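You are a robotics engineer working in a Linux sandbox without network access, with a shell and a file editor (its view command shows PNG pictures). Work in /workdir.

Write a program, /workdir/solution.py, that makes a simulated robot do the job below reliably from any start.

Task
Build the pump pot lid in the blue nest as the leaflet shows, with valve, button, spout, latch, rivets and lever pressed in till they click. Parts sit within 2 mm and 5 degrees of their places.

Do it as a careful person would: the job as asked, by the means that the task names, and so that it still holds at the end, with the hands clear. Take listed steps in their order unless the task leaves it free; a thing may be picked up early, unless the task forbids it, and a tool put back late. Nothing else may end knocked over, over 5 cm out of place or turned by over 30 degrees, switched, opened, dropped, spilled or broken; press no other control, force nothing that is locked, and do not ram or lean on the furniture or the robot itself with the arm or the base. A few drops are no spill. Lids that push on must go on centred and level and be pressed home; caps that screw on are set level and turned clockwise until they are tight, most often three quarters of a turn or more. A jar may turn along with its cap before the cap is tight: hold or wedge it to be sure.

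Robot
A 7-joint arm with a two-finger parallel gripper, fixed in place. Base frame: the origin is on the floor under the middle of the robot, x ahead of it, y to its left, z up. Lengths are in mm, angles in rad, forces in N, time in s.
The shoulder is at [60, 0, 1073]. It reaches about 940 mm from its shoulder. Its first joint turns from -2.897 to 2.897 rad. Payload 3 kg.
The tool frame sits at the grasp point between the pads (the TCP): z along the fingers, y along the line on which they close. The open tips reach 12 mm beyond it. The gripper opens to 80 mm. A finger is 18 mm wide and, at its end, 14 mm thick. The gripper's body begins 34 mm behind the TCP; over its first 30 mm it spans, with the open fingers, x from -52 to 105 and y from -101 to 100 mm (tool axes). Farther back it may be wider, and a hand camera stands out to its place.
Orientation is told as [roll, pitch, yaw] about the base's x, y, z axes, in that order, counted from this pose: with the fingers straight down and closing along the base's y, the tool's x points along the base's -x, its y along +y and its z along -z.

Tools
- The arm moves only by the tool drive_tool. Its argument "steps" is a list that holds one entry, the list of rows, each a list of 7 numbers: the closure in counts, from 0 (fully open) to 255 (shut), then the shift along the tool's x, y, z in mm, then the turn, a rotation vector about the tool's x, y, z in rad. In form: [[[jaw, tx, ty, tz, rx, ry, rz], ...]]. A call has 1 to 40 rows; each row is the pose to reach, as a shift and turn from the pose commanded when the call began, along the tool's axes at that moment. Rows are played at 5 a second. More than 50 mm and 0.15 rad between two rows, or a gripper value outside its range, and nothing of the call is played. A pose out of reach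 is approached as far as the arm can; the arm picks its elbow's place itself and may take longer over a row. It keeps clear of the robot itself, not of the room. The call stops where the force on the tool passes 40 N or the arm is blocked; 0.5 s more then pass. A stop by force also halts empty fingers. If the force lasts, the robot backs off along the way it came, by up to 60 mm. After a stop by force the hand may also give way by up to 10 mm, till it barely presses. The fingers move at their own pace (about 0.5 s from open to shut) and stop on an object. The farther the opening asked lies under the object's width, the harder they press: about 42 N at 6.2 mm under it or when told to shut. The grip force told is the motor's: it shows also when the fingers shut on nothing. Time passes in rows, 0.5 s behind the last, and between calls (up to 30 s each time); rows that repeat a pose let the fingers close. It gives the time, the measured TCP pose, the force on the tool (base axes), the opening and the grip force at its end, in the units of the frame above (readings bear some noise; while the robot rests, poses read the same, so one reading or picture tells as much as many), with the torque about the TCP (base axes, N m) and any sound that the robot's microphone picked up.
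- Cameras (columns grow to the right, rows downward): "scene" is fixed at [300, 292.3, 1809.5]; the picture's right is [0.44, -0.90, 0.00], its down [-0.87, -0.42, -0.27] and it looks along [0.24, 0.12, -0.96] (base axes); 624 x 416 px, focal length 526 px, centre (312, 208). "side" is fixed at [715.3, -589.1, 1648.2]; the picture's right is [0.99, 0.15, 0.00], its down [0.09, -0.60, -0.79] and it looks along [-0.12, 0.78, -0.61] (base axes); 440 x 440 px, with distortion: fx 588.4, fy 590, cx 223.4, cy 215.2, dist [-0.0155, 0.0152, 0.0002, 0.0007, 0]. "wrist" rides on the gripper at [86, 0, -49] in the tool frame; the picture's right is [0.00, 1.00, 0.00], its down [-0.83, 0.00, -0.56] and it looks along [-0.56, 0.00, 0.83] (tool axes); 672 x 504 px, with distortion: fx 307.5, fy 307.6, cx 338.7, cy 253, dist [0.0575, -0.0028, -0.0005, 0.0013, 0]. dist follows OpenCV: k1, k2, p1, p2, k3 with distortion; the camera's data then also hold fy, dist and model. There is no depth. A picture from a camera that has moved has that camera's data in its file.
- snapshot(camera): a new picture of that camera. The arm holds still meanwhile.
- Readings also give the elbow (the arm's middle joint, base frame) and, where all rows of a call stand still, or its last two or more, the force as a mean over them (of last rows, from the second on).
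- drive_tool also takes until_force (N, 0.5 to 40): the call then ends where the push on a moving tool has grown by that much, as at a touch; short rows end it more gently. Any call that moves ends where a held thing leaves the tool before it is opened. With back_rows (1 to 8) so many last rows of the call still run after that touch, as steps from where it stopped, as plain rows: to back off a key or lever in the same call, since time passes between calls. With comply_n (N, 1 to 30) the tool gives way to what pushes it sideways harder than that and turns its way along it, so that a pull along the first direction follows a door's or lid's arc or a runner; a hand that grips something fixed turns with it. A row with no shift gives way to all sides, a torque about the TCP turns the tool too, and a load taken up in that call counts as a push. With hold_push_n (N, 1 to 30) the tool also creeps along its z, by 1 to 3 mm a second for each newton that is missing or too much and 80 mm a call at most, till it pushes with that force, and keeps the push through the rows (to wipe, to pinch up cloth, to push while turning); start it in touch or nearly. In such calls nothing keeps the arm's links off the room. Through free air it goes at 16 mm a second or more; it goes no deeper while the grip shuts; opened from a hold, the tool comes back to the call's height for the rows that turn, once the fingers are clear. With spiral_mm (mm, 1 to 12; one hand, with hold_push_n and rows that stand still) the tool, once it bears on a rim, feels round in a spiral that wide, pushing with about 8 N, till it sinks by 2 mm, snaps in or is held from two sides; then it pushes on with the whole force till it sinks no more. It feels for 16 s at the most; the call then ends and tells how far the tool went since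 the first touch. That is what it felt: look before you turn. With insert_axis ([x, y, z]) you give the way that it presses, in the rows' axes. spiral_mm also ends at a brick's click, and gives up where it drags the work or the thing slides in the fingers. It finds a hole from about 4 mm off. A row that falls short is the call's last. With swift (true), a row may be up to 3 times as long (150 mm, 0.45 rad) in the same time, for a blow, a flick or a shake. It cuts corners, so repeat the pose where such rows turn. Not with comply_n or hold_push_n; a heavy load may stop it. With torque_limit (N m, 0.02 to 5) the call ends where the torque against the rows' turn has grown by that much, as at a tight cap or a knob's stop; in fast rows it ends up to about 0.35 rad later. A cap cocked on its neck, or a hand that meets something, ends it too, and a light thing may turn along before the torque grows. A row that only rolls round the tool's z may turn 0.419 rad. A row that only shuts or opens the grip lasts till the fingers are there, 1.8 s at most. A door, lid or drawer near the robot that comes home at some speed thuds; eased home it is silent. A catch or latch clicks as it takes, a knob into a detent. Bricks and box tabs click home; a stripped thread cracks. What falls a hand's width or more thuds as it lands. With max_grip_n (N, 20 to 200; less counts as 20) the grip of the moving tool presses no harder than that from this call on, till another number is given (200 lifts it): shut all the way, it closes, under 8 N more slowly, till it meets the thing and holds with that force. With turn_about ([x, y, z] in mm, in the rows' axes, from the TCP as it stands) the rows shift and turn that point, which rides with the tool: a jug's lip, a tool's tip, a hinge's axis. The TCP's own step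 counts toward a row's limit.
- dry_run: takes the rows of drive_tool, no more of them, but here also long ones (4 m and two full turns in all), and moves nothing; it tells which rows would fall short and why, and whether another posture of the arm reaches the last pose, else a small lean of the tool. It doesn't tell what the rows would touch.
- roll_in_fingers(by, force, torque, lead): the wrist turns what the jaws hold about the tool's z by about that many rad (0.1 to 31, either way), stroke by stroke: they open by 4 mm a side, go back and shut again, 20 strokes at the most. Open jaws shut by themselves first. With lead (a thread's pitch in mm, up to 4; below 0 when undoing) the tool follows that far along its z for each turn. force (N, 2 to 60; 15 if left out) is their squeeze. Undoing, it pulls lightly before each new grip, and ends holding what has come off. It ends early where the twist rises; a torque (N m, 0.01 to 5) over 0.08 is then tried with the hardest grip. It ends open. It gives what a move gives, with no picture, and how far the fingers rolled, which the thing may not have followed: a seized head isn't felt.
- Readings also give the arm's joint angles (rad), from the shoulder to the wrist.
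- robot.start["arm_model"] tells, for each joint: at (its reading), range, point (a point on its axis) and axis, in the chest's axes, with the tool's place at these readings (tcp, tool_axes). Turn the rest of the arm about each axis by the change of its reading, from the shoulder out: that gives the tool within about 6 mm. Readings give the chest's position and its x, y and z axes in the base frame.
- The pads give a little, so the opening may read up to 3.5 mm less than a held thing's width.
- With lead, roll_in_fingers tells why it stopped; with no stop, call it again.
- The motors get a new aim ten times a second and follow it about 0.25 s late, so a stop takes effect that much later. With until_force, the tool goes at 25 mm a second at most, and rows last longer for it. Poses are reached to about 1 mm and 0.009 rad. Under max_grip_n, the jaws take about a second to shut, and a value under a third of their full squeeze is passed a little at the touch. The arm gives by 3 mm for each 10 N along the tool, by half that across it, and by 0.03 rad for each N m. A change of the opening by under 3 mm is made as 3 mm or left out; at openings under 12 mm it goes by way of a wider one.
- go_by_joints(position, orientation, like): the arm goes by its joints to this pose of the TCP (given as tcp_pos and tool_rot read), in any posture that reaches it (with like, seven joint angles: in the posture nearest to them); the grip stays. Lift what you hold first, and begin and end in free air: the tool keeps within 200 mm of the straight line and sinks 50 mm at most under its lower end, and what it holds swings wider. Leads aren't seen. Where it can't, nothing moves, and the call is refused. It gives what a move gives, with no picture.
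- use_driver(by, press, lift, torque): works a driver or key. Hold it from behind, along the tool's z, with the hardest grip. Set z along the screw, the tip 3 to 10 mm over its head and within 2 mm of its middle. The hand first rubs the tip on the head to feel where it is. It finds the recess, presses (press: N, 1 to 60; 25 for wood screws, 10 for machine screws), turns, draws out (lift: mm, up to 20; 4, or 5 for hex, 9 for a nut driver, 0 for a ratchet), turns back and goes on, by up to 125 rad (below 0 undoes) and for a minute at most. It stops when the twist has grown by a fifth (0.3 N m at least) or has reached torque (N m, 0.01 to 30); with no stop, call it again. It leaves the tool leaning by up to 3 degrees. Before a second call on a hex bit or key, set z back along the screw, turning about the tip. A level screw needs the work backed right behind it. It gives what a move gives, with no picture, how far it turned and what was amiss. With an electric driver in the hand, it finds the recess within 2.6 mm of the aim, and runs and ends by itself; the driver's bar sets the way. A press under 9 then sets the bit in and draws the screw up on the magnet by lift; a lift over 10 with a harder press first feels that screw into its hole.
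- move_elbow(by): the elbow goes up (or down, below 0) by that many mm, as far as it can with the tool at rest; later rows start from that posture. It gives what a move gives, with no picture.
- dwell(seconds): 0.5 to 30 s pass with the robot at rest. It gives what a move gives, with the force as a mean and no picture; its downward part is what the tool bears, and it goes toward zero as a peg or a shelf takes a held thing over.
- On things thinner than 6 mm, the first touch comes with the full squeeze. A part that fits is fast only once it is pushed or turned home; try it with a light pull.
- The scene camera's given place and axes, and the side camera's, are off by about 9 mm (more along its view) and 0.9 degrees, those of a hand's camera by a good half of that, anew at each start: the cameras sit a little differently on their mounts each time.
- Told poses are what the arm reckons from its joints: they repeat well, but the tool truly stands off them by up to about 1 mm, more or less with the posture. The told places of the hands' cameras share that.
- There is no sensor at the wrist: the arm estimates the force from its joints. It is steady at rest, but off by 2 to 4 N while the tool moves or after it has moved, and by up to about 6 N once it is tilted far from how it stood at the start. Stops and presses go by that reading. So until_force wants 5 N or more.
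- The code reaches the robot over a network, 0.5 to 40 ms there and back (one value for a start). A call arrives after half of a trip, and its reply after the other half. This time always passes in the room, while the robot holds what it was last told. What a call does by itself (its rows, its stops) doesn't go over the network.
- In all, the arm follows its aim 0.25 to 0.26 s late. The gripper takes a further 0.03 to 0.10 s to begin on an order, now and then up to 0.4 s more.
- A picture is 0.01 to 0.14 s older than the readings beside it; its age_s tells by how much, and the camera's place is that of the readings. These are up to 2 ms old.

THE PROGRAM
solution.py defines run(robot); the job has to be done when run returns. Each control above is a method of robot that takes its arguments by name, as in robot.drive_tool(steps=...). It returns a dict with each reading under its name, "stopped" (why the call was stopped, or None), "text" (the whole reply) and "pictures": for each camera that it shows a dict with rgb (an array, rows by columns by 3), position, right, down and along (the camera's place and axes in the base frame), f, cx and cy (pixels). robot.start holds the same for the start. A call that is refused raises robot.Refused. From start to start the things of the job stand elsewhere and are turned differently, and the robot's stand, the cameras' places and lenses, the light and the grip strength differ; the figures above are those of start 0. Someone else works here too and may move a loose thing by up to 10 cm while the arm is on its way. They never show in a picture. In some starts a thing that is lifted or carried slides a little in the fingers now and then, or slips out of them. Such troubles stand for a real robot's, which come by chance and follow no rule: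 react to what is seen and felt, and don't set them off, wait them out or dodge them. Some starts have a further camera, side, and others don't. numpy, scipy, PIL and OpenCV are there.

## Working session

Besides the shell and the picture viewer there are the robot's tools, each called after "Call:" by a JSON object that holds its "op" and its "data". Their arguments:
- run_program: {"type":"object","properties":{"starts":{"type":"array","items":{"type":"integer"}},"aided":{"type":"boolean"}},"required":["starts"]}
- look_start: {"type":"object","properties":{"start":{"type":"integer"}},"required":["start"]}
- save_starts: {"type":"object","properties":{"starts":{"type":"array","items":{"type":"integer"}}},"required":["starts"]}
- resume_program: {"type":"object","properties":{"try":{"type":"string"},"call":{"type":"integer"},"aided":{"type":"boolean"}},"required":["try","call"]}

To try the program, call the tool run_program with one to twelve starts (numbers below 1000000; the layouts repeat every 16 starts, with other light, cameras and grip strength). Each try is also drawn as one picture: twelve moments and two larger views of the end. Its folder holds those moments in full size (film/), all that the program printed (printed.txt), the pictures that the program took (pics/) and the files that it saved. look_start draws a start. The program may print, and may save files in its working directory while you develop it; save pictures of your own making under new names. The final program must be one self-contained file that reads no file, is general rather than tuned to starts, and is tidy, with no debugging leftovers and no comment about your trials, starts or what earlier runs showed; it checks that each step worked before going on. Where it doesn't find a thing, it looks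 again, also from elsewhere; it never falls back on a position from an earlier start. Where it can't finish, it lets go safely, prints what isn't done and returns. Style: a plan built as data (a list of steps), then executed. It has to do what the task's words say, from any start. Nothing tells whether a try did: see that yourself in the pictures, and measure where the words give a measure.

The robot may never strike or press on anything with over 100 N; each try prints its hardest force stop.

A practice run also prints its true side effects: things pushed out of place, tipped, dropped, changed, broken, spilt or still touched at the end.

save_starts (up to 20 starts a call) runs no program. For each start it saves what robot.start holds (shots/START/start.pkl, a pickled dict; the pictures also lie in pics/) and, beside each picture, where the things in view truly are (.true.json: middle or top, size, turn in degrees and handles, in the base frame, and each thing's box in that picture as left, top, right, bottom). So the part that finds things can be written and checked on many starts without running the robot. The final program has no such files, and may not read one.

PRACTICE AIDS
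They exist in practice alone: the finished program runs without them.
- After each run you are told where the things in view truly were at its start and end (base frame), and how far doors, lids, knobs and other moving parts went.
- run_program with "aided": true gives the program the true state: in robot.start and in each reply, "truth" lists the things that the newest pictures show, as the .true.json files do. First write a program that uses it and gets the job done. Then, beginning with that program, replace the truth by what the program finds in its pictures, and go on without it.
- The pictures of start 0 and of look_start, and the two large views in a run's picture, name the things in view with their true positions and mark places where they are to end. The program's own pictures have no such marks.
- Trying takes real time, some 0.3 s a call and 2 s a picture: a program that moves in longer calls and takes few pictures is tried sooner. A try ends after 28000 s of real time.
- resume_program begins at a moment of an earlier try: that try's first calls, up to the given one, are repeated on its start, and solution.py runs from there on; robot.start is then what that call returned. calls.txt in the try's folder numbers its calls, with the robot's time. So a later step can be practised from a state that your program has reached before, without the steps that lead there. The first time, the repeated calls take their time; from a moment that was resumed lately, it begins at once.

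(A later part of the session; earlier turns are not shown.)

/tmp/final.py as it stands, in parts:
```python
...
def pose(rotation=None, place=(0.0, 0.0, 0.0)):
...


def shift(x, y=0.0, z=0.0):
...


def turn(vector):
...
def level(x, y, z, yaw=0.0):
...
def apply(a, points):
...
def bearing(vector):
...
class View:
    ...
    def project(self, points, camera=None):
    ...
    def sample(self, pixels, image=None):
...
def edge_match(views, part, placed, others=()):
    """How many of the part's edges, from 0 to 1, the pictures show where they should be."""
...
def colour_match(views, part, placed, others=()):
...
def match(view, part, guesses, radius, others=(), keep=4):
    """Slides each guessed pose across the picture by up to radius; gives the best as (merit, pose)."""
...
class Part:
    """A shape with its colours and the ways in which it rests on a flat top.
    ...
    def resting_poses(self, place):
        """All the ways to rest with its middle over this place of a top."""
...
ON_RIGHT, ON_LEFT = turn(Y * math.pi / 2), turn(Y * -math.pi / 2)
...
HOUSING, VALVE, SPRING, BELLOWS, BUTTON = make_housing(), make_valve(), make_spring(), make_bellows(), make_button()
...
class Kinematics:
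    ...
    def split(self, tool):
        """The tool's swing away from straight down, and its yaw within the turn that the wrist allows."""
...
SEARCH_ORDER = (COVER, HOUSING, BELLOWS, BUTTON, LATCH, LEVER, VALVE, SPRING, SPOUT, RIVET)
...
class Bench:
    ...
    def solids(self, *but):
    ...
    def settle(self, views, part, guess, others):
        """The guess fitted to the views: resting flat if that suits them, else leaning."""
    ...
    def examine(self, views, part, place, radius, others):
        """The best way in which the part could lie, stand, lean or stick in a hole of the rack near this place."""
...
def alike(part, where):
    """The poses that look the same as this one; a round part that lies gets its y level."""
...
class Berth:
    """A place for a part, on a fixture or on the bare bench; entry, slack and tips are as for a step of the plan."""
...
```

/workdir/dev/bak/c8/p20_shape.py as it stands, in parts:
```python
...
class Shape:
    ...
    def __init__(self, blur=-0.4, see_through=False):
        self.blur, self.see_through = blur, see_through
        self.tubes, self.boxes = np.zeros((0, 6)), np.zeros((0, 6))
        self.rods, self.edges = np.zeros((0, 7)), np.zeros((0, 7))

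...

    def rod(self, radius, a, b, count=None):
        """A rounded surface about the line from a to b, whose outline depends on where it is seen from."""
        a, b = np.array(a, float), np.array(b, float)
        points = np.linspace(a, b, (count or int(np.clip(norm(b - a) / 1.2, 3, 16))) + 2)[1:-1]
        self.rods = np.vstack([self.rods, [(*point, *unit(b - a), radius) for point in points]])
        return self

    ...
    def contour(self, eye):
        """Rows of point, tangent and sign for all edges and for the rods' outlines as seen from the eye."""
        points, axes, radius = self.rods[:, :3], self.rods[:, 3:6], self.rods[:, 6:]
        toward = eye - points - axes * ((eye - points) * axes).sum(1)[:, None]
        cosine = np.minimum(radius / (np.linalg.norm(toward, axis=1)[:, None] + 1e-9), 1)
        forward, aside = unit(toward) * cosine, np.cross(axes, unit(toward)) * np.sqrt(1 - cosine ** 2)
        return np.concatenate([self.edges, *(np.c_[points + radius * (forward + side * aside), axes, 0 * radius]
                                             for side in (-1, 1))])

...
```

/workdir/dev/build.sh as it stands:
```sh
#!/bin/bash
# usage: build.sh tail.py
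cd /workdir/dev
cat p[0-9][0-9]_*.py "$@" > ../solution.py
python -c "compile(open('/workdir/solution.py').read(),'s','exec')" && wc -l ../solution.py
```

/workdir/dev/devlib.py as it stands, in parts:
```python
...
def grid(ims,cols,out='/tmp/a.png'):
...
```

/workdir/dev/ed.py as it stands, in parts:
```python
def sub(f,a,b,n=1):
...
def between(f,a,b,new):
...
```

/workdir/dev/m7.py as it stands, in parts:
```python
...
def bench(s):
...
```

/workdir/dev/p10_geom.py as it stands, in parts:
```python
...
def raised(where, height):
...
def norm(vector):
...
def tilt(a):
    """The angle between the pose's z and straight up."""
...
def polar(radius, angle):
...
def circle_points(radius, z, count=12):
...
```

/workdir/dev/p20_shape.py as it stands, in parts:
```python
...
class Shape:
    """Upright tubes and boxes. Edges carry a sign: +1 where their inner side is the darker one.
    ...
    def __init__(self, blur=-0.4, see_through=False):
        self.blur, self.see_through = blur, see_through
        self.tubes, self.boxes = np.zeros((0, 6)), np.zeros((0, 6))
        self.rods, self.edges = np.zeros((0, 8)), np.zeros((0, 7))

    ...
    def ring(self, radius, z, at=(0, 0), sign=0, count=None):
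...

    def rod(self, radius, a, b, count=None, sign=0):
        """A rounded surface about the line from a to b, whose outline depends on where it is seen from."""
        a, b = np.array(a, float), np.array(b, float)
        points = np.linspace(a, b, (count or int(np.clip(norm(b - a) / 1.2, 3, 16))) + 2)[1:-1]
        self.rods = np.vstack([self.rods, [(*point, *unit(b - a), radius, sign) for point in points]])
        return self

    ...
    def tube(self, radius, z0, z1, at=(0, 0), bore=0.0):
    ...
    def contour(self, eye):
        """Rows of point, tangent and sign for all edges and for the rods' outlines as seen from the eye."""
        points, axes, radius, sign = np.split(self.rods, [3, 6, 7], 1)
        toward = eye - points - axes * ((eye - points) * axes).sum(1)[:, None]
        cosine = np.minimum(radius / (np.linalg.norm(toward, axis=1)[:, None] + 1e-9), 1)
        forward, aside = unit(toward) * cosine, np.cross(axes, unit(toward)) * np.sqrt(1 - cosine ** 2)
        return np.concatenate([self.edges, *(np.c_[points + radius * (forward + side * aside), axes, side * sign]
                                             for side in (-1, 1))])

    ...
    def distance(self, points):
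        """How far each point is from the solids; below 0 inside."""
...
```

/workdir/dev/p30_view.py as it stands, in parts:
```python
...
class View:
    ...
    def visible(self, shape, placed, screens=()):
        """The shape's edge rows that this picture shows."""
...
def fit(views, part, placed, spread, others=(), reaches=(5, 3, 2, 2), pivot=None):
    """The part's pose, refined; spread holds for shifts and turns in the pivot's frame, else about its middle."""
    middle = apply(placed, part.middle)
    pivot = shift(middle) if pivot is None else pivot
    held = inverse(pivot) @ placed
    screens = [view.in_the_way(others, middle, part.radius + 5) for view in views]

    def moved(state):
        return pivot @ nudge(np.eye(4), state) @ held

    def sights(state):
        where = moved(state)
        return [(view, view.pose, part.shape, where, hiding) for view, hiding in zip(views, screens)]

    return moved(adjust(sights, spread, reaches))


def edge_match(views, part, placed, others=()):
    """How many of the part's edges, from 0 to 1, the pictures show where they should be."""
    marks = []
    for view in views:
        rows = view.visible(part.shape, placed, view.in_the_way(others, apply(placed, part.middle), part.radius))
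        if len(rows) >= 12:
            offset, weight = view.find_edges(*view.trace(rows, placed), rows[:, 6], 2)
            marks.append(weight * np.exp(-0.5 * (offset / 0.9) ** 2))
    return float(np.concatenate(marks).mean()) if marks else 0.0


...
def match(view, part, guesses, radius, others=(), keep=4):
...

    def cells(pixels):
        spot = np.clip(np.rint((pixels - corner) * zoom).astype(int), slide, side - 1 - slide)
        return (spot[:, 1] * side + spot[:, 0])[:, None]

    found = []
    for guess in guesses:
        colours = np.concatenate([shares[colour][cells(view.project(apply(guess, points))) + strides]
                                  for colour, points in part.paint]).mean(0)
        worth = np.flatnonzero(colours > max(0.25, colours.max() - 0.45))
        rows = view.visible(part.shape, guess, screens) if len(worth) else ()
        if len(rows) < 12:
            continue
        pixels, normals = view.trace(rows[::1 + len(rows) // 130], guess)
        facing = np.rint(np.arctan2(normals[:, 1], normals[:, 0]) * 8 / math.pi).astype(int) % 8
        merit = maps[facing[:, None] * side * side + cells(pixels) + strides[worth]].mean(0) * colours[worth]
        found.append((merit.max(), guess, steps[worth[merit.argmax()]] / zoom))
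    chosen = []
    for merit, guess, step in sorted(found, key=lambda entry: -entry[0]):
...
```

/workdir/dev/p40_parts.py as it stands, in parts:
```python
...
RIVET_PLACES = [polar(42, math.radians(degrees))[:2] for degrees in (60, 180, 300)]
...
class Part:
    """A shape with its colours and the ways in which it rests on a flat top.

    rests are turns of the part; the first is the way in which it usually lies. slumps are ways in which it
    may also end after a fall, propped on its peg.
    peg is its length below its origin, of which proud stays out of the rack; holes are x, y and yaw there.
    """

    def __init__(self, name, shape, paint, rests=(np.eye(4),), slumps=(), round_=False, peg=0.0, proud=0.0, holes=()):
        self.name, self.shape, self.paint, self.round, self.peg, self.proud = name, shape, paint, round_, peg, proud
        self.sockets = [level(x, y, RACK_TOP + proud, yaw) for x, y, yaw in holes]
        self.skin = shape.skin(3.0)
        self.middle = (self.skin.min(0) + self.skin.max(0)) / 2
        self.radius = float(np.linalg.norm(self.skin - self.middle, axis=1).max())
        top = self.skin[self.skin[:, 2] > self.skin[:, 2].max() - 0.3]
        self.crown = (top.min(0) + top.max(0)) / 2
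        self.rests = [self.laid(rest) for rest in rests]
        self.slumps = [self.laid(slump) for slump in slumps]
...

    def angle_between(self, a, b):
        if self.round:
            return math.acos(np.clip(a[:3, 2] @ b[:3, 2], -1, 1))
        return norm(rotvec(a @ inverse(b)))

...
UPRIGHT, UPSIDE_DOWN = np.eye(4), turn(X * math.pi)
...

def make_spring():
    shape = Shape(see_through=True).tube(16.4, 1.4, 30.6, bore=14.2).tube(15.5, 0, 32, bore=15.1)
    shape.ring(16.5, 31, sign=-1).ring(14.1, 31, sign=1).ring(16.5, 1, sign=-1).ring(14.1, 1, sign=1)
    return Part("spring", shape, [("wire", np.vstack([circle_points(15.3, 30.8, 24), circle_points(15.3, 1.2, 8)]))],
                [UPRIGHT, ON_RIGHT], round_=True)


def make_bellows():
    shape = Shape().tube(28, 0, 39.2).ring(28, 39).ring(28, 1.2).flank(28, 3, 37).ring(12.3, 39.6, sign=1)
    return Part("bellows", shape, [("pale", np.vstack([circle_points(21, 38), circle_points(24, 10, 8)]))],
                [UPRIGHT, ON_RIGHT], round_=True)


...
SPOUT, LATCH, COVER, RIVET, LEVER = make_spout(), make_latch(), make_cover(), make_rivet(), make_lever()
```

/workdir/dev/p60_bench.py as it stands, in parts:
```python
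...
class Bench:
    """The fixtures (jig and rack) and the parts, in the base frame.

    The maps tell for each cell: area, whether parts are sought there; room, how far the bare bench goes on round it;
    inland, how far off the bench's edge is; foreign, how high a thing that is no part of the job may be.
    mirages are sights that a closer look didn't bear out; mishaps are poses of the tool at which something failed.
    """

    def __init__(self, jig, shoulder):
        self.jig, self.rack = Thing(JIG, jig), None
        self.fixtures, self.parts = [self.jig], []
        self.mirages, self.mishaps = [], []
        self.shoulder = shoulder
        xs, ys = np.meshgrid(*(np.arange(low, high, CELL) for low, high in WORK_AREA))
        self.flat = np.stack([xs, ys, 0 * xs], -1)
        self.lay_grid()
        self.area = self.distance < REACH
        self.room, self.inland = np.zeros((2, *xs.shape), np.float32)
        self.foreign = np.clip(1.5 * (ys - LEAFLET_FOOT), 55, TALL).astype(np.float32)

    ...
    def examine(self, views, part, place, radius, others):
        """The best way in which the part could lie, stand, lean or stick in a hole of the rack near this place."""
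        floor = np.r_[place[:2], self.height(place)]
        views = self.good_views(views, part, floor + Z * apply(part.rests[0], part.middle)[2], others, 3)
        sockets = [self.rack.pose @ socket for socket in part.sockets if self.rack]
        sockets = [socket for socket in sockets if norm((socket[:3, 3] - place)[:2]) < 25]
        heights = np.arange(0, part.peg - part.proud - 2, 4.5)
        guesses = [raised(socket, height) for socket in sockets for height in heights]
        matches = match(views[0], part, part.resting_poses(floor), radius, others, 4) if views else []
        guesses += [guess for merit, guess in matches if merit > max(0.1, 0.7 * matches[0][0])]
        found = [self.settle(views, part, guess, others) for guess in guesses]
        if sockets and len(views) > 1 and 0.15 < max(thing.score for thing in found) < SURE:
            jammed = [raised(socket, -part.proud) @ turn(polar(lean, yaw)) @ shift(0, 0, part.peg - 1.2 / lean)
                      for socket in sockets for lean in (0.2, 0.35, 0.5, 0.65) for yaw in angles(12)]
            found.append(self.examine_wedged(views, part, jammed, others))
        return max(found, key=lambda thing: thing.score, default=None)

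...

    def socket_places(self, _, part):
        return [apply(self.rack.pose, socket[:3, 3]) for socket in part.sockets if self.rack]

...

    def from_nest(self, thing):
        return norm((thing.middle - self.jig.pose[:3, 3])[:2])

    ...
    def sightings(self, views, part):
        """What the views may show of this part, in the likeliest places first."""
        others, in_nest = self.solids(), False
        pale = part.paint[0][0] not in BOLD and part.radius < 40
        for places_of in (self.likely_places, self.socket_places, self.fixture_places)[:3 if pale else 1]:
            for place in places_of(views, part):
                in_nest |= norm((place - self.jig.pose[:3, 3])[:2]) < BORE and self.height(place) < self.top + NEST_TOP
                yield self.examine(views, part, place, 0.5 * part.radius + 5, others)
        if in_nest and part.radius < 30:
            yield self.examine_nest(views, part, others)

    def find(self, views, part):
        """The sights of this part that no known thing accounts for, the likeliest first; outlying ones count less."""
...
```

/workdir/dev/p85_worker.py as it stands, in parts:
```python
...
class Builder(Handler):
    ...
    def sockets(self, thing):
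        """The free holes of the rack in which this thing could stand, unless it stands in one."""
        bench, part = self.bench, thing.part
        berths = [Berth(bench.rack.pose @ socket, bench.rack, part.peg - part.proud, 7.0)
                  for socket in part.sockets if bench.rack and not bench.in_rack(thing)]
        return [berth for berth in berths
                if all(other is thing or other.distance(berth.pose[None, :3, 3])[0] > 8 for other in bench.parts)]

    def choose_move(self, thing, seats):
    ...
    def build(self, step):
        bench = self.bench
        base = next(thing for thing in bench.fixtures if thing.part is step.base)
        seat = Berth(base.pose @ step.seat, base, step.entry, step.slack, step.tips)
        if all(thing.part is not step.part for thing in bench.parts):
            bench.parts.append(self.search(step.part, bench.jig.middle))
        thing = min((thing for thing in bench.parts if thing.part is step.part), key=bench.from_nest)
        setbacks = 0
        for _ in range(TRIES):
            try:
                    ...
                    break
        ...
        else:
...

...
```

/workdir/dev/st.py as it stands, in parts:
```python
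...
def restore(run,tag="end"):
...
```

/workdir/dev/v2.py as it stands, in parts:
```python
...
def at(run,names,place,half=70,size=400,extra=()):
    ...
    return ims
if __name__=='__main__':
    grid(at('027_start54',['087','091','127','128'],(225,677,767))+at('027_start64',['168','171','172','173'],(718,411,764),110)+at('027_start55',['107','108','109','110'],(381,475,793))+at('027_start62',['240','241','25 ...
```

View /tmp/a.png

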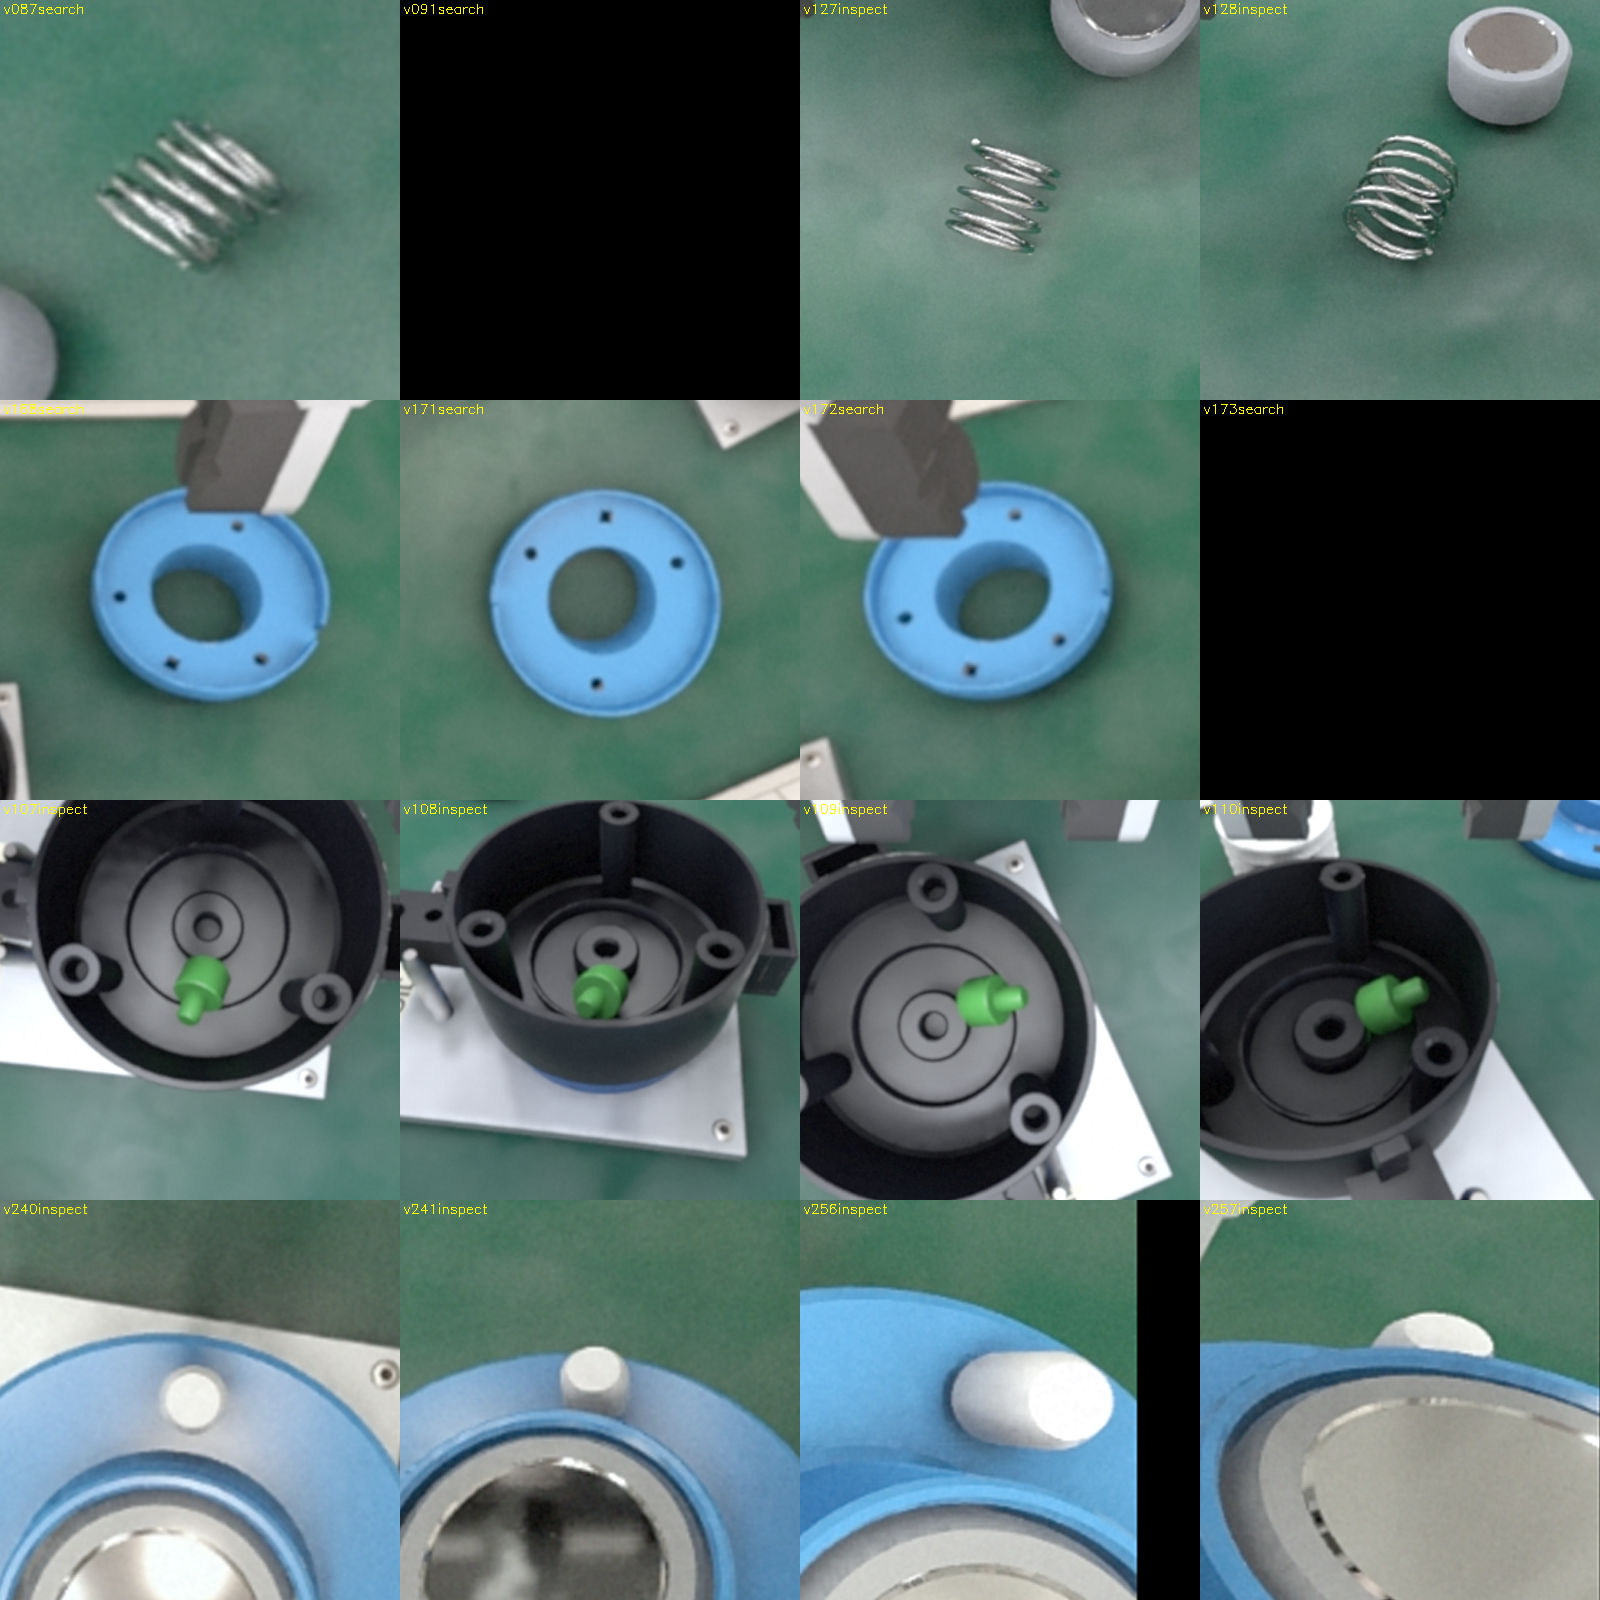

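```bash
cd /workdir/dev; export OMP_NUM_THREADS=1; cat > x1.py <<'E'
from v2 import *
grid(at('027_start54',['127','128','087','088'],(225,677,767),28,500)+at('027_start54',['082','083'],(184,549,766),28,500),3)
E
python x1.py; grep -n -i "spring" ../runs/027_start54/say.txt | cut -c1-200 | head -30
```

```text
132:inspect spring 82 [(0.58, 1), (0.56, 1), (0.56, 1)] err [-1.6 .10 -0.9]
133: move spring 0.05 w 33 lean -1 0 short 0.30 HOUSING
137:INJECT spring [-39.3 -30.8 107.6]
138:TROUBLE the spring slipped out
139:inspect spring 85 [(0.06, 2), (0.11, 11), (0.43, 66)] err [138.9 -191.9 7.0]
140:confirm spring 0.45
141:inspect spring 97 [(0.08, 2), (0.24, 12)] err [535.5 -158.6 -1.0]
142:SETBACK the spring isn't to be found
145:inspect spring 101 [(0.05, 1), (0.12, 10), (0.41, 67)] err [137.6 -193.0 7.0]
146:SETBACK the spring isn't to be found
149:inspect spring 115 [(0.06, 1), (0.11, 9), (0.41, 67)] err [137.9 -192.8 7.0]
150:confirm spring 0.42
151:inspect spring 127 [(0.13, 2), (0.25, 6)] err [-2.1 0.7 -1.1]
152:SETBACK the spring isn't to be found
```

View /tmp/a.png

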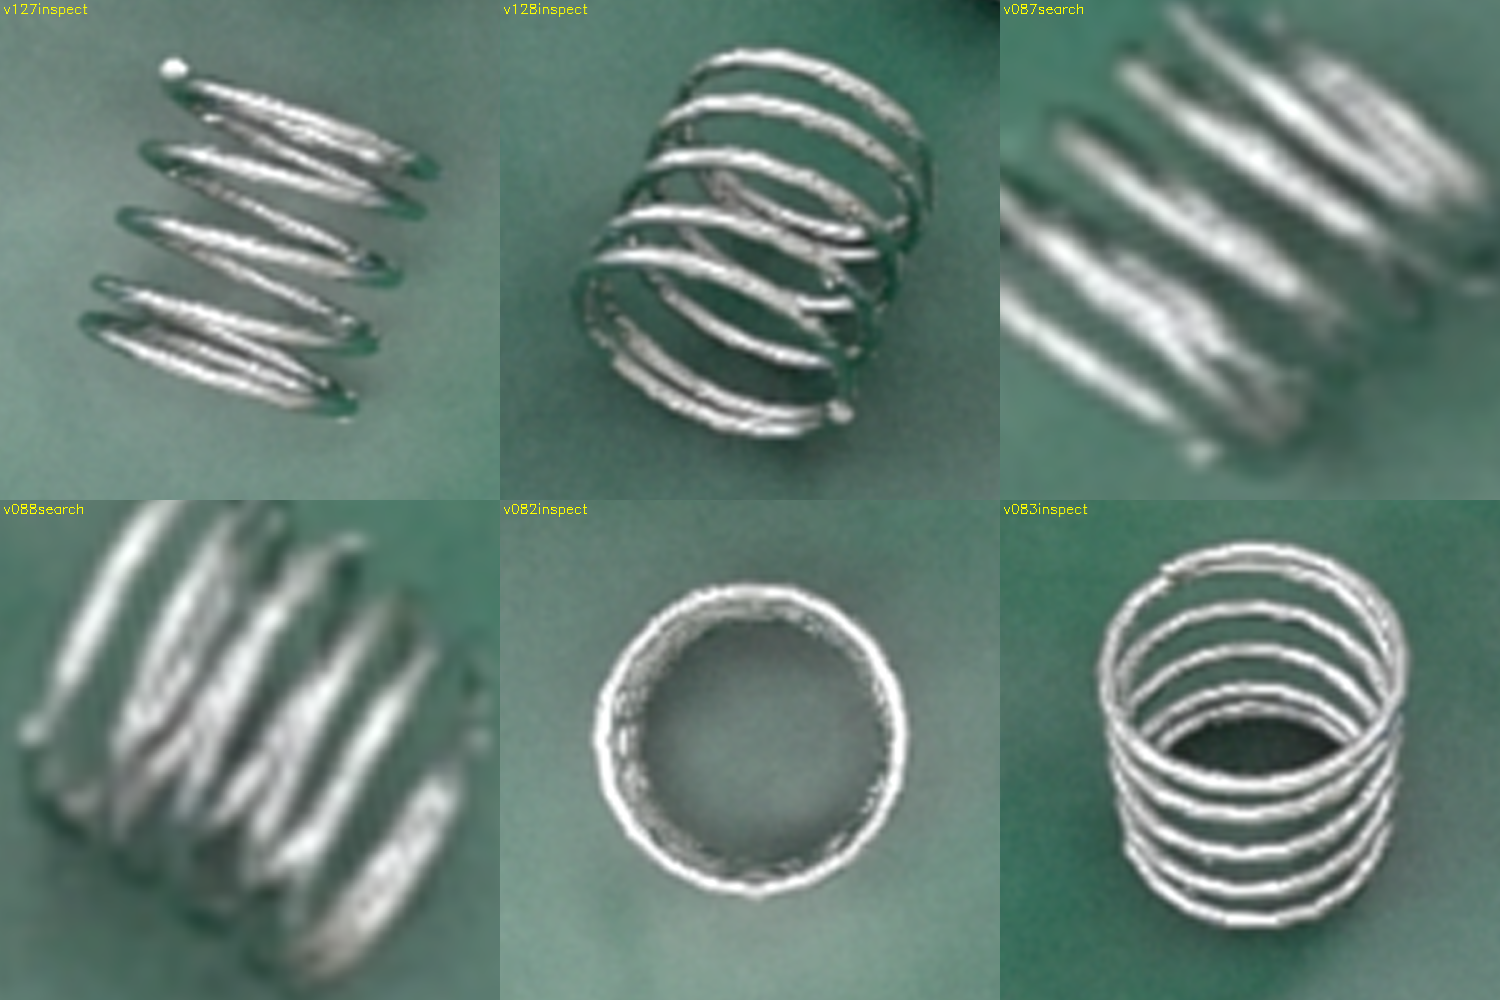

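```bash
cd /workdir/dev; export OMP_NUM_THREADS=1; cat > x2.py <<'E'
from v2 import *
from scipy.optimize import differential_evolution as de
V=lambda *n,run='027_start54': [lv(glob.glob(f'/workdir/runs/{run}/v{k}*')[0]) for k in n]
vs=V('127','128'); G=[cv2.GaussianBlur(v.rgb.min(2),(0,0),0.8) for v in vs]
def pts(q,hand):
    x,y,z,yaw,roll,turns,e,pe=q
    t=np.linspace(0,turns,400); zz=np.interp(t,[0,e,turns-e,turns],[1.1,1.1+e*pe,30.9-e*pe,30.9])
    P=np.c_[15.3*np.cos(hand*2*np.pi*t),15.3*np.sin(hand*2*np.pi*t),zz-16]
    W=level(x,y,z,yaw)@ON_RIGHT@turn(Z*roll); Q=apply(W,P); return Q,np.abs(Q[:,2]-z)>8
def cost(q,hand):
    Q,m=pts(q,hand); return -np.mean([v.sample(v.project(Q[m]),g).mean() for v,g in zip(vs,G)])
for hand in (1,-1):
    r=de(cost,[(221,229),(673,681),(764,770),(0,np.pi),(0,2*np.pi),(5.2,5.8),(0.5,1.2),(1.5,3.5)],args=(hand,),seed=1,maxiter=150,popsize=14,tol=1e-4)
    x=r.x; print(hand,r.fun,x.round(2),'pitch',(29.8-2*x[6]*x[7])/(x[5]-2*x[6]))
E
time python x2.py
```

```text
1 -134.06137084960938 [224.25 677.71 767.29   0.26   5.24   5.25   0.87   1.62] pitch 7.702782516360597
-1 -118.81442260742188 [223.91 678.88 767.35   0.28   1.29   5.25   0.86   1.61] pitch 7.643887904882835
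real	0m16.784s
user	0m16.648s
sys	0m0.112s
```

```bash
cd /workdir/dev; export OMP_NUM_THREADS=1; cat > x3.py <<'E'
from v2 import *
V=lambda *n,run='027_start54': [lv(glob.glob(f'/workdir/runs/{run}/v{k}*')[0]) for k in n]
def model(sign,r=1.0,under=True,turns=3.5,lim=0.5):
    shape = Shape(see_through=True).tube(16.4, 1.4, 30.6, bore=14.2).tube(15.5, 0, 32, bore=15.1)
    a=np.arange(-turns*12,turns*12+.1)*math.pi/12
    P=np.c_[-15.3*np.cos(a),-15.3*np.sin(a),16+7.7*a/(2*math.pi)]
    for p,q in zip(P,P[1:]):
        c=(p[0]+q[0])/2/15.3
        if c<-lim or under and c>lim: shape.rod(r,p,q,1,sign)
    return Part("spring", shape, [("wire", P[P[:,0]<-10])],[ON_RIGHT], round_=True)
if __name__=='__main__':
    w,b=restore('027_start54'); b.parts=[t for t in b.parts if t.part is not SPRING]
    for name,args in dict(a=(-1,),b=(1,),c=(0,),d=(0,1.0,False),e=(1,1.0,False),f=(-1,1.0,False),g=(-1,1.15,False),h=(-1,1.0,False,3.0),i=(-1,1.0,False,3.5,0.3)).items():
        p=model(*args); out=[]
        for vs,true in ((V('127','128'),(224.3,677.7,767)),(V('087','088'),(224.3,677.7,767)),(V('089','090','091','092'),(224.3,677.7,767)),(V('082','083'),(184,549,766))):
            t=b.examine(vs,p,np.array(true)+(3,2,0.),15,b.solids())
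            out.append(f"{t.score:.2f} e{edge_match(t.views,p,t.pose):.2f} c{colour_match(t.views,p,t.pose):.2f} {(t.middle-true).round(1)} y{bearing(t.pose[:3,2])%math.pi:.2f}" if t else None)
        print(name,*out,sep=' | ')
E
time python x3.py
```

```text
a | None | None | None | None
b | None | None | None | None
c | None | None | None | None
d | None | None | None | None
e | None | None | None | None
f | None | None | None | None
g | None | None | None | None
h | None | None | None | None
i | None | None | None | None
real	0m2.558s
user	0m2.302s
sys	0m0.229s
```

```bash
cd /workdir/dev; export OMP_NUM_THREADS=1; sed -i 's/Shape(see_through=True).tube(16.4, 1.4, 30.6, bore=14.2).tube(15.5, 0, 32, bore=15.1)/Shape(see_through=True).tube(16.4, 0, 32, bore=16.2)/' x3.py; time python x3.py
```

```text
a | 0.41 e0.51 c0.81 [-7.1 -2.7 -0.5] y0.24 | 0.55 e0.58 c0.94 [ 1.  -0.7 -1.1] y0.30 | 0.66 e0.69 c0.95 [ 0.9  0.2 -0.8] y0.30 | 0.20 e0.28 c0.69 [ 6.1  1.6 -0.1] y0.64
b | 0.23 e0.47 c0.50 [-5.7 -1.3 -0.8] y0.26 | 0.19 e0.33 c0.59 [-0.2  2.1 -1. ] y0.52 | 0.24 e0.41 c0.60 [-1.3  0.6 -1. ] y0.40 | 0.12 e0.22 c0.57 [ 5.4  1.  -0. ] y0.74
c | 0.44 e0.58 c0.75 [-7.1 -2.5 -1. ] y0.19 | 0.62 e0.67 c0.92 [ 0.6 -0.1 -1.1] y0.32 | 0.71 e0.75 c0.94 [ 0.8  0.3 -0.9] y0.30 | 0.26 e0.42 c0.63 [5.9 1.6 0. ] y0.69
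d | 0.48 e0.62 c0.78 [-6.6 -3.7 -0.9] y0.28 | 0.78 e0.78 c1.00 [ 2.  -3.4 -1.1] y0.35 | 0.76 e0.84 c0.90 [ 0.5  1.  -1. ] y0.28 | 0.25 e0.43 c0.57 [-0.9 -7.  -0.1] y1.21
e | 0.25 e0.52 c0.49 [-5.6 -1.3 -0.8] y0.26 | 0.12 e0.53 c0.23 [-1.1 -3.9 -1. ] y0.31 | 0.13 e0.40 c0.33 [ 6.1 -6.2 -1.1] y0.35 | 0.10 e0.20 c0.51 [ 0.6 -7.4 -0.1] y1.34
f | 0.42 e0.52 c0.81 [-6.8 -3.3 -0.8] y0.27 | 0.75 e0.78 c0.96 [ 1.  -1.2 -1.1] y0.32 | 0.61 e0.78 c0.78 [-0.4  3.2 -0.9] y0.28 | 0.17 e0.29 c0.57 [-1.4 -6.4  0. ] y1.14
g | 0.38 e0.47 c0.81 [-7.2 -2.8 -0.8] y0.29 | 0.77 e0.80 c0.97 [ 1.1 -1.3 -1.1] y0.33 | 0.63 e0.80 c0.78 [-0.4  3.2 -0.9] y0.27 | 0.20 e0.33 c0.60 [-6.9 -2.6 -0.1] y0.12
h | 0.42 e0.52 c0.81 [-6.8 -3.3 -0.8] y0.27 | 0.75 e0.78 c0.96 [ 1.  -1.2 -1.1] y0.32 | 0.61 e0.78 c0.78 [-0.4  3.2 -0.9] y0.28 | 0.17 e0.29 c0.57 [-1.4 -6.4  0. ] y1.14
i | 0.36 e0.49 c0.74 [-6.7 -3.5 -0.8] y0.24 | 0.66 e0.69 c0.96 [ 2.8 -5.2 -1.1] y0.38 | 0.61 e0.76 c0.81 [-0.3  2.9 -0.9] y0.28 | 0.12 e0.22 c0.52 [ 6.8 -5.6 -0. ] y3.14
real	0m5.848s
user	0m5.589s
sys	0m0.252s
```

```bash
cd /workdir/dev; export OMP_NUM_THREADS=1; cat > x4.py <<'E'
from x3 import *
w,b=restore('027_start54'); b.parts=[t for t in b.parts if t.part is not SPRING]
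vs=V('127','128'); true=np.array((224.3,677.7,767))
for args in ((0,1.0,False),(-1,1.0,False),(0,1.0,True),(-1,1.0,True),(0,0.9,False,4)):
    p=model(*args); out=[]
    for d in (-8,-4,0,4,8):
        t=b.settle(vs,p,level(*true[:2],b.top,0.26)@shift(d,0,0)@p.rests[0],b.solids())
        out.append(f"{t.score:.2f} e{edge_match(t.views,p,t.pose):.2f} {(t.middle-true).round(1)[:2]}")
    print(args,*out,sep=' | ')
    for v in vs: print('   ',[(round(m,2),(apply(g,p.middle)-true).round(0)[:2].tolist(),round(bearing(g[:3,2]),2)) for m,g in match(v,p,p.resting_poses(np.r_[true[:2]+2,b.top]),16,b.solids())])
E
python x4.py
```

```text
(0, 1.0, False) | 0.46 e0.61 [-7.6 -1.8] | 0.24 e0.56 [-4.4 -0.2] | 0.70 e0.73 [-0.1  0.1] | 0.32 e0.54 [3.9 1.7] | 0.44 e0.60 [7.6 1.7]
    [(np.float32(0.48), [-7.0, -2.0], 0.17), (np.float32(0.48), [-7.0, -2.0], -2.97), (np.float32(0.34), [3.0, 0.0], 0.7), (np.float32(0.34), [3.0, 0.0], -2.44)]
    [(np.float32(0.59), [-2.0, 1.0], 0.17), (np.float32(0.59), [-2.0, 1.0], -2.97), (np.float32(0.33), [-4.0, -7.0], 0.7), (np.float32(0.33), [-4.0, -7.0], -2.44)]
(-1, 1.0, False) | 0.43 e0.52 [-6.9 -3.1] | 0.16 e0.33 [-4.9  3.3] | 0.65 e0.68 [ 0.  -0.2] | 0.19 e0.31 [3.6 3. ] | 0.38 e0.50 [7.4 1.9]
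    [(np.float32(0.48), [-7.0, -2.0], 0.17), (np.float32(0.48), [-7.0, -2.0], -2.97), (np.float32(0.34), [3.0, 0.0], 0.7), (np.float32(0.34), [3.0, 0.0], -2.44)]
    [(np.float32(0.59), [-2.0, 1.0], 0.17), (np.float32(0.59), [-2.0, 1.0], -2.97), (np.float32(0.33), [-4.0, -7.0], 0.7), (np.float32(0.33), [-4.0, -7.0], -2.44)]
(0, 1.0, True) | 0.50 e0.63 [-7.4 -1.3] | 0.20 e0.46 [-3.9 -1. ] | 0.71 e0.74 [0.  0.4] | 0.29 e0.50 [4.3 0.6] | 0.45 e0.63 [7.6 1.9]
    [(np.float32(0.44), [-6.0, -2.0], 0.17), (np.float32(0.44), [-6.0, -2.0], -2.97), (np.float32(0.37), [3.0, 0.0], 0.7), (np.float32(0.37), [3.0, 0.0], -2.44)]
    [(np.float32(0.53), [-2.0, 1.0], -2.97), (np.float32(0.53), [-2.0, 1.0], 0.17), (np.float32(0.28), [1.0, -4.0], -2.44), (np.float32(0.28), [1.0, -4.0], 0.7)]
(-1, 1.0, True) | 0.42 e0.52 [-7.1 -2.5] | 0.18 e0.33 [-4.3  0.2] | 0.65 e0.67 [0.1 0. ] | 0.19 e0.32 [3.3 3.2] | 0.40 e0.53 [7.5 2. ]
    [(np.float32(0.44), [-6.0, -2.0], 0.17), (np.float32(0.44), [-6.0, -2.0], -2.97), (np.float32(0.37), [3.0, 0.0], 0.7), (np.float32(0.37), [3.0, 0.0], -2.44)]
    [(np.float32(0.53), [-2.0, 1.0], -2.97), (np.float32(0.53), [-2.0, 1.0], 0.17), (np.float32(0.28), [1.0, -4.0], -2.44), (np.float32(0.28), [1.0, -4.0], 0.7)]
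(0, 0.9, False, 4) | 0.41 e0.59 [-7.6 -1.2] | 0.21 e0.50 [-4.7  0.8] | 0.61 e0.68 [-0.   0.3] | 0.26 e0.48 [3.3 2.4] | 0.40 e0.62 [7.8 1.4]
    [(np.float32(0.4), [0.0, 1.0], 0.17), (np.float32(0.4), [0.0, 1.0], -2.97), (np.float32(0.26), [2.0, -3.0], 0.7), (np.float32(0.26), [2.0, -3.0], -2.44)]
    [(np.float32(0.49), [-2.0, 1.0], 0.17), (np.float32(0.49), [-2.0, 1.0], -2.97), (np.float32(0.25), [12.0, 9.0], -0.35), (np.float32(0.25), [12.0, 9.0], 2.79)]
```

```bash
cd /workdir/dev; export OMP_NUM_THREADS=1; mkdir -p bak/c9; cp p*.py bak/c9/; cat > e.py <<'E'
from ed import *
# rods need no sign
f='p20_shape.py'
sub(f,'np.zeros((0, 8)), np.zeros((0, 7))','np.zeros((0, 7)), np.zeros((0, 7))')
sub(f,'def rod(self, radius, a, b, count=None, sign=0):','def rod(self, radius, a, b, count=None):')
sub(f,'radius, sign) for point','radius) for point')
sub(f,'points, axes, radius, sign = np.split(self.rods, [3, 6, 7], 1)','points, axes, radius = np.split(self.rods, [3, 6], 1)')
sub(f,'axes, side * sign]','axes, 0 * radius]')
f='p40_parts.py'
sub(f,'''    peg is its length below its origin, of which proud stays out of the rack; holes are x, y and yaw there.
    """
''','''    peg is its length below its origin, of which proud stays out of the rack; holes are x, y and yaw there.
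    lying stands in for it in pictures while it is on its side; echoes are shifts along z under which it looks alike.
    """
    lying, echoes = None, (0.0,)
''')
sub(f,'''    def angle_between(''','''    def as_seen(self, where):
        return self.lying if self.lying and abs(where[2, 2]) < 0.5 else self

    def angle_between(''')
between(f,'def make_spring():','def make_bellows','''def make_coil():
    """The upper arcs of a lying spring's turns; for the way in which it has rolled, a shift along it makes up."""
    shape, pitch = Shape(see_through=True).tube(16.4, 0, 32, bore=16.2), 7.7
    arcs = [np.array([polar(-15.3, angle) + Z * (16 + pitch * (count + angle / math.tau))
                      for angle in np.linspace(-1, 1, 9)]) for count in (-1.5, -0.5, 0.5, 1.5)]
    for arc in arcs:
        for a, b in zip(arc, arc[1:]):
            shape.rod(1.0, a, b, 2)
    coil = Part("coil", shape, [("wire", np.vstack([arc[1:-1] for arc in arcs]))])
    coil.echoes = (0.0, -pitch, pitch)
    return coil


def make_spring():
    shape = Shape(see_through=True).tube(16.4, 1.4, 30.6, bore=14.2).tube(15.5, 0, 32, bore=15.1)
    shape.ring(16.5, 31, sign=-1).ring(14.1, 31, sign=1).ring(16.5, 1, sign=-1).ring(14.1, 1, sign=1)
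    ends = np.vstack([circle_points(15.3, 30.8, 24), circle_points(15.3, 1.2, 8)])
    spring = Part("spring", shape, [("wire", ends)], [UPRIGHT, ON_RIGHT], round_=True)
    spring.lying = make_coil()
    return spring


''')
f='p30_view.py'
sub(f,'''    middle = apply(placed, part.middle)
    pivot = shift''','''    part, middle = part.as_seen(placed), apply(placed, part.middle)
    pivot = shift''')
sub(f,'''should be."""
    marks = []''','''should be."""
    part, marks = part.as_seen(placed), []''')
sub(f,'''others=()):
    marks = []
    for view, (colour, points) in itertools.product(views, part.paint):''','''others=()):
    marks = []
    for view, (colour, points) in itertools.product(views, part.as_seen(placed).paint):''')
sub(f,'for colour, points in part.paint]).mean(0)','for colour, points in part.as_seen(guess).paint]).mean(0)')
sub(f,'rows = view.visible(part.shape, guess, screens) if','rows = view.visible(part.as_seen(guess).shape, guess, screens) if')
f='p60_bench.py'
sub(f,'''        sockets = [self.rack.pose @ socket for socket in part.sockets if self.rack]
        sockets = [socket for socket in sockets if norm((socket[:3, 3] - place)[:2]) < 25]
        heights = np.arange(0, part.peg - part.proud - 2, 4.5)
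        guesses = [raised(socket, height) for socket in sockets for height in heights]
''','''        holes = [hole for hole in self.holes(part) if norm((hole[:3, 3] - place)[:2]) < 25]
        heights = np.arange(0, max(part.peg - part.proud - 2, 1), 4.5)
        guesses = [raised(hole, height) for hole in holes for height in heights]
''')
sub(f,'''        guesses += [guess for merit, guess in matches if merit > max(0.1, 0.7 * matches[0][0])]
''','''        guesses += [guess @ shift(Z * echo) for merit, guess in matches if merit > max(0.1, 0.7 * matches[0][0])
                    for echo in part.as_seen(guess).echoes]
''')
sub(f,'if sockets and len(views) > 1','if holes and part.peg and len(views) > 1')
sub(f,'raised(socket, -part.proud)','raised(hole, -part.proud)')
sub(f,'for socket in sockets for lean','for hole in holes for lean')
sub(f,'lean or stick in a hole of the rack near this place','lean or stick in a hole near this place')
between(f,'    def socket_places(','    def from_nest','''    def sockets(self, part):
        return [self.rack.pose @ socket for socket in part.sockets if self.rack]

    def holes(self, part):
        return self.sockets(part) + self.due.get(part, [])

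    def hole_places(self, _, part):
        return [hole[:3, 3] for hole in self.holes(part)]

    def in_rack(self, thing):
        offsets = [norm((socket - thing.pose)[:3, 3]) for socket in self.sockets(thing.part)]
        return tilt(thing.pose) < 0.3 and min(offsets, default=np.inf) < 4.5

''')
sub(f,'self.socket_places, self.fixture_places','self.hole_places, self.fixture_places')
sub(f,'self.mirages, self.mishaps = [], []','self.mirages, self.mishaps, self.due = [], [], {}')
sub(f,'''something failed.
''','''something failed.
    due holds the seat of the part that is being built in.
''')
f='p85_worker.py'
sub(f,'''        berths = [Berth(bench.rack.pose @ socket, bench.rack, part.peg - part.proud, 7.0)
                  for socket in part.sockets if bench.rack and not bench.in_rack(thing)]
        return [berth for berth in berths
                if all(other is thing or other.distance(berth.pose[None, :3, 3])[0] > 8 for other in bench.parts)]
''','''        others = [other for other in bench.parts if other is not thing]
        return [Berth(socket, bench.rack, part.peg - part.proud, 7.0) for socket in bench.sockets(part)
                if not bench.in_rack(thing) and all(other.distance(socket[None, :3, 3])[0] > 8 for other in others)]
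''')
sub(f,'''step.slack, step.tips)
''','''step.slack, step.tips)
        bench.due = {step.part: [seat.pose]}
''')
E
python e.py; ./build.sh; grep -n "def polar" -A4 p10_geom.py; cat > x5.py <<'E'
from v2 import *
V=lambda *n,run='027_start54': [lv(glob.glob(f'/workdir/runs/{run}/v{k}*')[0]) for k in n]
w,b=restore('027_start54'); b.parts=[t for t in b.parts if t.part is not SPRING]; p=SPRING
for vs,true in ((V('127','128'),(224.3,677.7,767)),(V('087','088'),(224.3,677.7,767)),(V('089','090','091','092'),(224.3,677.7,767)),(V('082','083'),(184,549,766))):
    for t in b.find(vs,p): print(f"{t.score:.2f} e{edge_match(t.views,p,t.pose):.2f} c{colour_match(t.views,p,t.pose):.2f} {(t.middle-true).round(1)} z{t.pose[2,2]:.2f}")
    print()
w,b=restore('027_start62'); p=RIVET; b.parts=[t for t in b.parts if t.part is not RIVET]; cov=next(t for t in b.fixtures if t.part is COVER); print([t.part.name for t in b.fixtures])
b.due={RIVET:[cov.pose@shift(*RIVET_PLACES[1],11.6)]}; print(b.due[RIVET][0][:3,3])
vs=V('240','241',run='027_start62')
for t in b.find(vs,p): print(f"{t.score:.2f} {(t.middle).round(1)} z{t.pose[2,2]:.2f}")
E
time python x5.py
```

```text
2482 ../solution.py
91:def polar(radius, angle):
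92-    return np.array([radius * math.cos(angle), radius * math.sin(angle), 0.0])
93-
94-
95-def circle_points(radius, z, count=12):
0.48 e0.62 c0.78 [ 3.4 -0.2 -1. ] z0.00

0.74 e0.77 c0.96 [-2.1 -3.2 -1.1] z0.00

0.73 e0.79 c0.92 [-2.9 -0.3 -1. ] z-0.00

0.56 e0.59 c0.96 [-1.4  0.1 -0.7] z1.00

['jig', 'rack', 'housing', 'valve', 'spring', 'bellows', 'button', 'latch', 'spout', 'cover', 'rivet']
[440.40834704 627.59253418 823.39153837]
0.69 [402.3 553.4 769.1] z1.00
0.66 [441.  627.2 823.2] z1.00
0.48 [-63.6 867.5 755.5] z0.00
real	0m11.139s
user	0m10.816s
sys	0m0.328s
```

```bash
cd /workdir/dev; export OMP_NUM_THREADS=1; sed -i 's/for count in (-1.5, -0.5, 0.5, 1.5)\]/for count in (-1, 0, 1)]/' p40_parts.py; ./build.sh; python x5.py; cat d1.py | head -40; cat c2.py | head -30; ls ../runs | tail -30 | tr '\n' ' '
```

```text
2482 ../solution.py
0.59 e0.69 c0.85 [-0.3  2.1 -0.5] z0.00

0.79 e0.81 c0.99 [ 1.4 -2.1 -1.1] z0.00
0.42 e0.42 c1.00 [250.1 105.6  -1.1] z0.00
0.41 e0.41 c1.00 [ 528.7 -178.1   -1.1] z-0.00

0.77 e0.84 c0.91 [ 0.5  1.2 -0.9] z-0.00

0.56 e0.59 c0.96 [-1.4  0.1 -0.7] z1.00

['jig', 'rack', 'housing', 'valve', 'spring', 'bellows', 'button', 'latch', 'spout', 'cover', 'rivet']
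[440.40834704 627.59253418 823.39153837]
0.69 [402.3 553.4 769.1] z1.00
0.66 [441.  627.2 823.2] z1.00
0.48 [-63.6 867.5 755.5] z0.00
from st import *
from multiprocessing import Pool
def one(s):
    t=time.time()
    if s.isdigit():
        s=int(s); vs,jig,rack=loadcal(s); views=[v for v in vs if v.tag in('cal','sur','rack')]
    else:
        w,b=restore(s,'survey'); views=w.views; jig=b.jig.pose; s=int(s.split('start')[1])%16
    b=Bench(jig,np.array([60,0,1073.])); b.chart(views); b.rack=r=b.find(views,RACK)[0]; b.fixtures.append(r); r.pose=level(*r.pose[:2,3],b.top,bearing(r.pose[:3,0])); txt=[]; tr=truths(s)
    for part in sorted([st.part for st in PLAN],key=SEARCH_ORDER.index):
        th=(b.find(views,part)+[None])[0]
        if th is None: txt.append('MISSING '+part.name); continue
        b.parts.append(th); e=min(norm(c-th.middle) for p,c,_ in tr if p is part)
        txt.append(f'{part.name[:2]}{th.score*100:.0f}'+(f' E{e:.0f}' if e>3 else ''))
    b.chart(views)
    pickle.dump(([(th.part.name,th.pose) for th in b.parts],b.room,b.foreign),open(f'found{s}.pkl','wb'))
    return ' '.join(txt)+f' {time.time()-t:.0f}s',chart(b)
if __name__=='__main__':
    S=sys.argv[1:] or [str(k) for k in range(16)]
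    R=Pool(2).map(one,S,1)
    for s,r in zip(S,R): print(s,r[0])
    grid([r[1] for r in R],4)
from st import *
ims=[]
for r in sorted(glob.glob('/workdir/runs/02[23]_*/state_survey.pkl')):
    w,b=restore(r.split('/')[3],'survey'); b.parts=[t for t in b.parts if b.from_nest(t)<480]
    b.chart(w.views); ims.append(chart(b)); print(r.split('/')[3],b.foreign.dtype,end=' ')
grid(ims,4)
023_start43 023_start46 023_start48 023_start50 023_start51 023_start58 024_start32 024_start35 024_start39 024_start47 024_start48 024_start50 025_start32 025_start38 025_start41 025_start42 025_start49 025_start50 026_start52 026_start53 026_start56 026_start59 026_start60 026_start61 027_start54 027_start55 027_start57 027_start62 027_start63 027_start64 
```

```bash
cd /workdir/dev; export OMP_NUM_THREADS=1; cat > x6.py <<'E'
from st import *
from multiprocessing import Pool
def one(r):
    w,b=restore(r,'survey'); sp=[t for t in b.parts if t.part is SPRING]
    late=SEARCH_ORDER[SEARCH_ORDER.index(SPRING):]; b.parts=[t for t in b.parts if t.part not in late]
    return r+' '+' | '.join(f"{t.score:.2f} d{norm(t.middle-sp[0].middle) if sp else -1:.0f} {'up' if abs(t.pose[2,2])>.5 else 'LY'}" for t in b.find(w.views,SPRING))
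rs=[r.split('/')[3] for r in sorted(glob.glob('/workdir/runs/02[3-7]_*/state_survey.pkl'))]
for s in Pool(2).map(one,rs,1): print(s)
E
time python x6.py
```

```text
023_start43 0.67 d0 up
023_start46 0.62 d0 up
023_start48 0.75 d0 up
023_start50 0.76 d0 up
023_start51 0.60 d0 up | 0.47 d432 LY | 0.46 d467 LY
023_start58 0.76 d0 up
024_start32 0.72 d0 up
024_start35 0.80 d0 up
024_start39 0.81 d0 up
024_start47 0.75 d0 up | 0.43 d146 LY
024_start48 0.75 d0 up
024_start50 0.74 d0 up
025_start32 0.73 d0 up
025_start38 0.77 d0 up | 0.46 d577 LY
025_start41 0.70 d0 up
025_start42 0.71 d0 up
025_start49 0.71 d0 up
025_start50 0.74 d0 up
026_start52 0.72 d0 up | 0.46 d583 LY | 0.46 d390 LY
026_start53 0.70 d0 up
026_start56 0.58 d1 up
026_start59 0.71 d0 up
026_start60 0.69 d0 up
026_start61 0.61 d0 up | 0.49 d371 LY | 0.48 d396 LY | 0.42 d227 LY
027_start54 0.80 d0 up
027_start55 0.81 d0 up
027_start57 0.76 d0 up | 0.41 d630 LY
027_start62 0.65 d0 up
027_start63 0.74 d0 up
027_start64 0.67 d0 up
real	2m3.520s
user	3m55.546s
sys	0m2.277s
```

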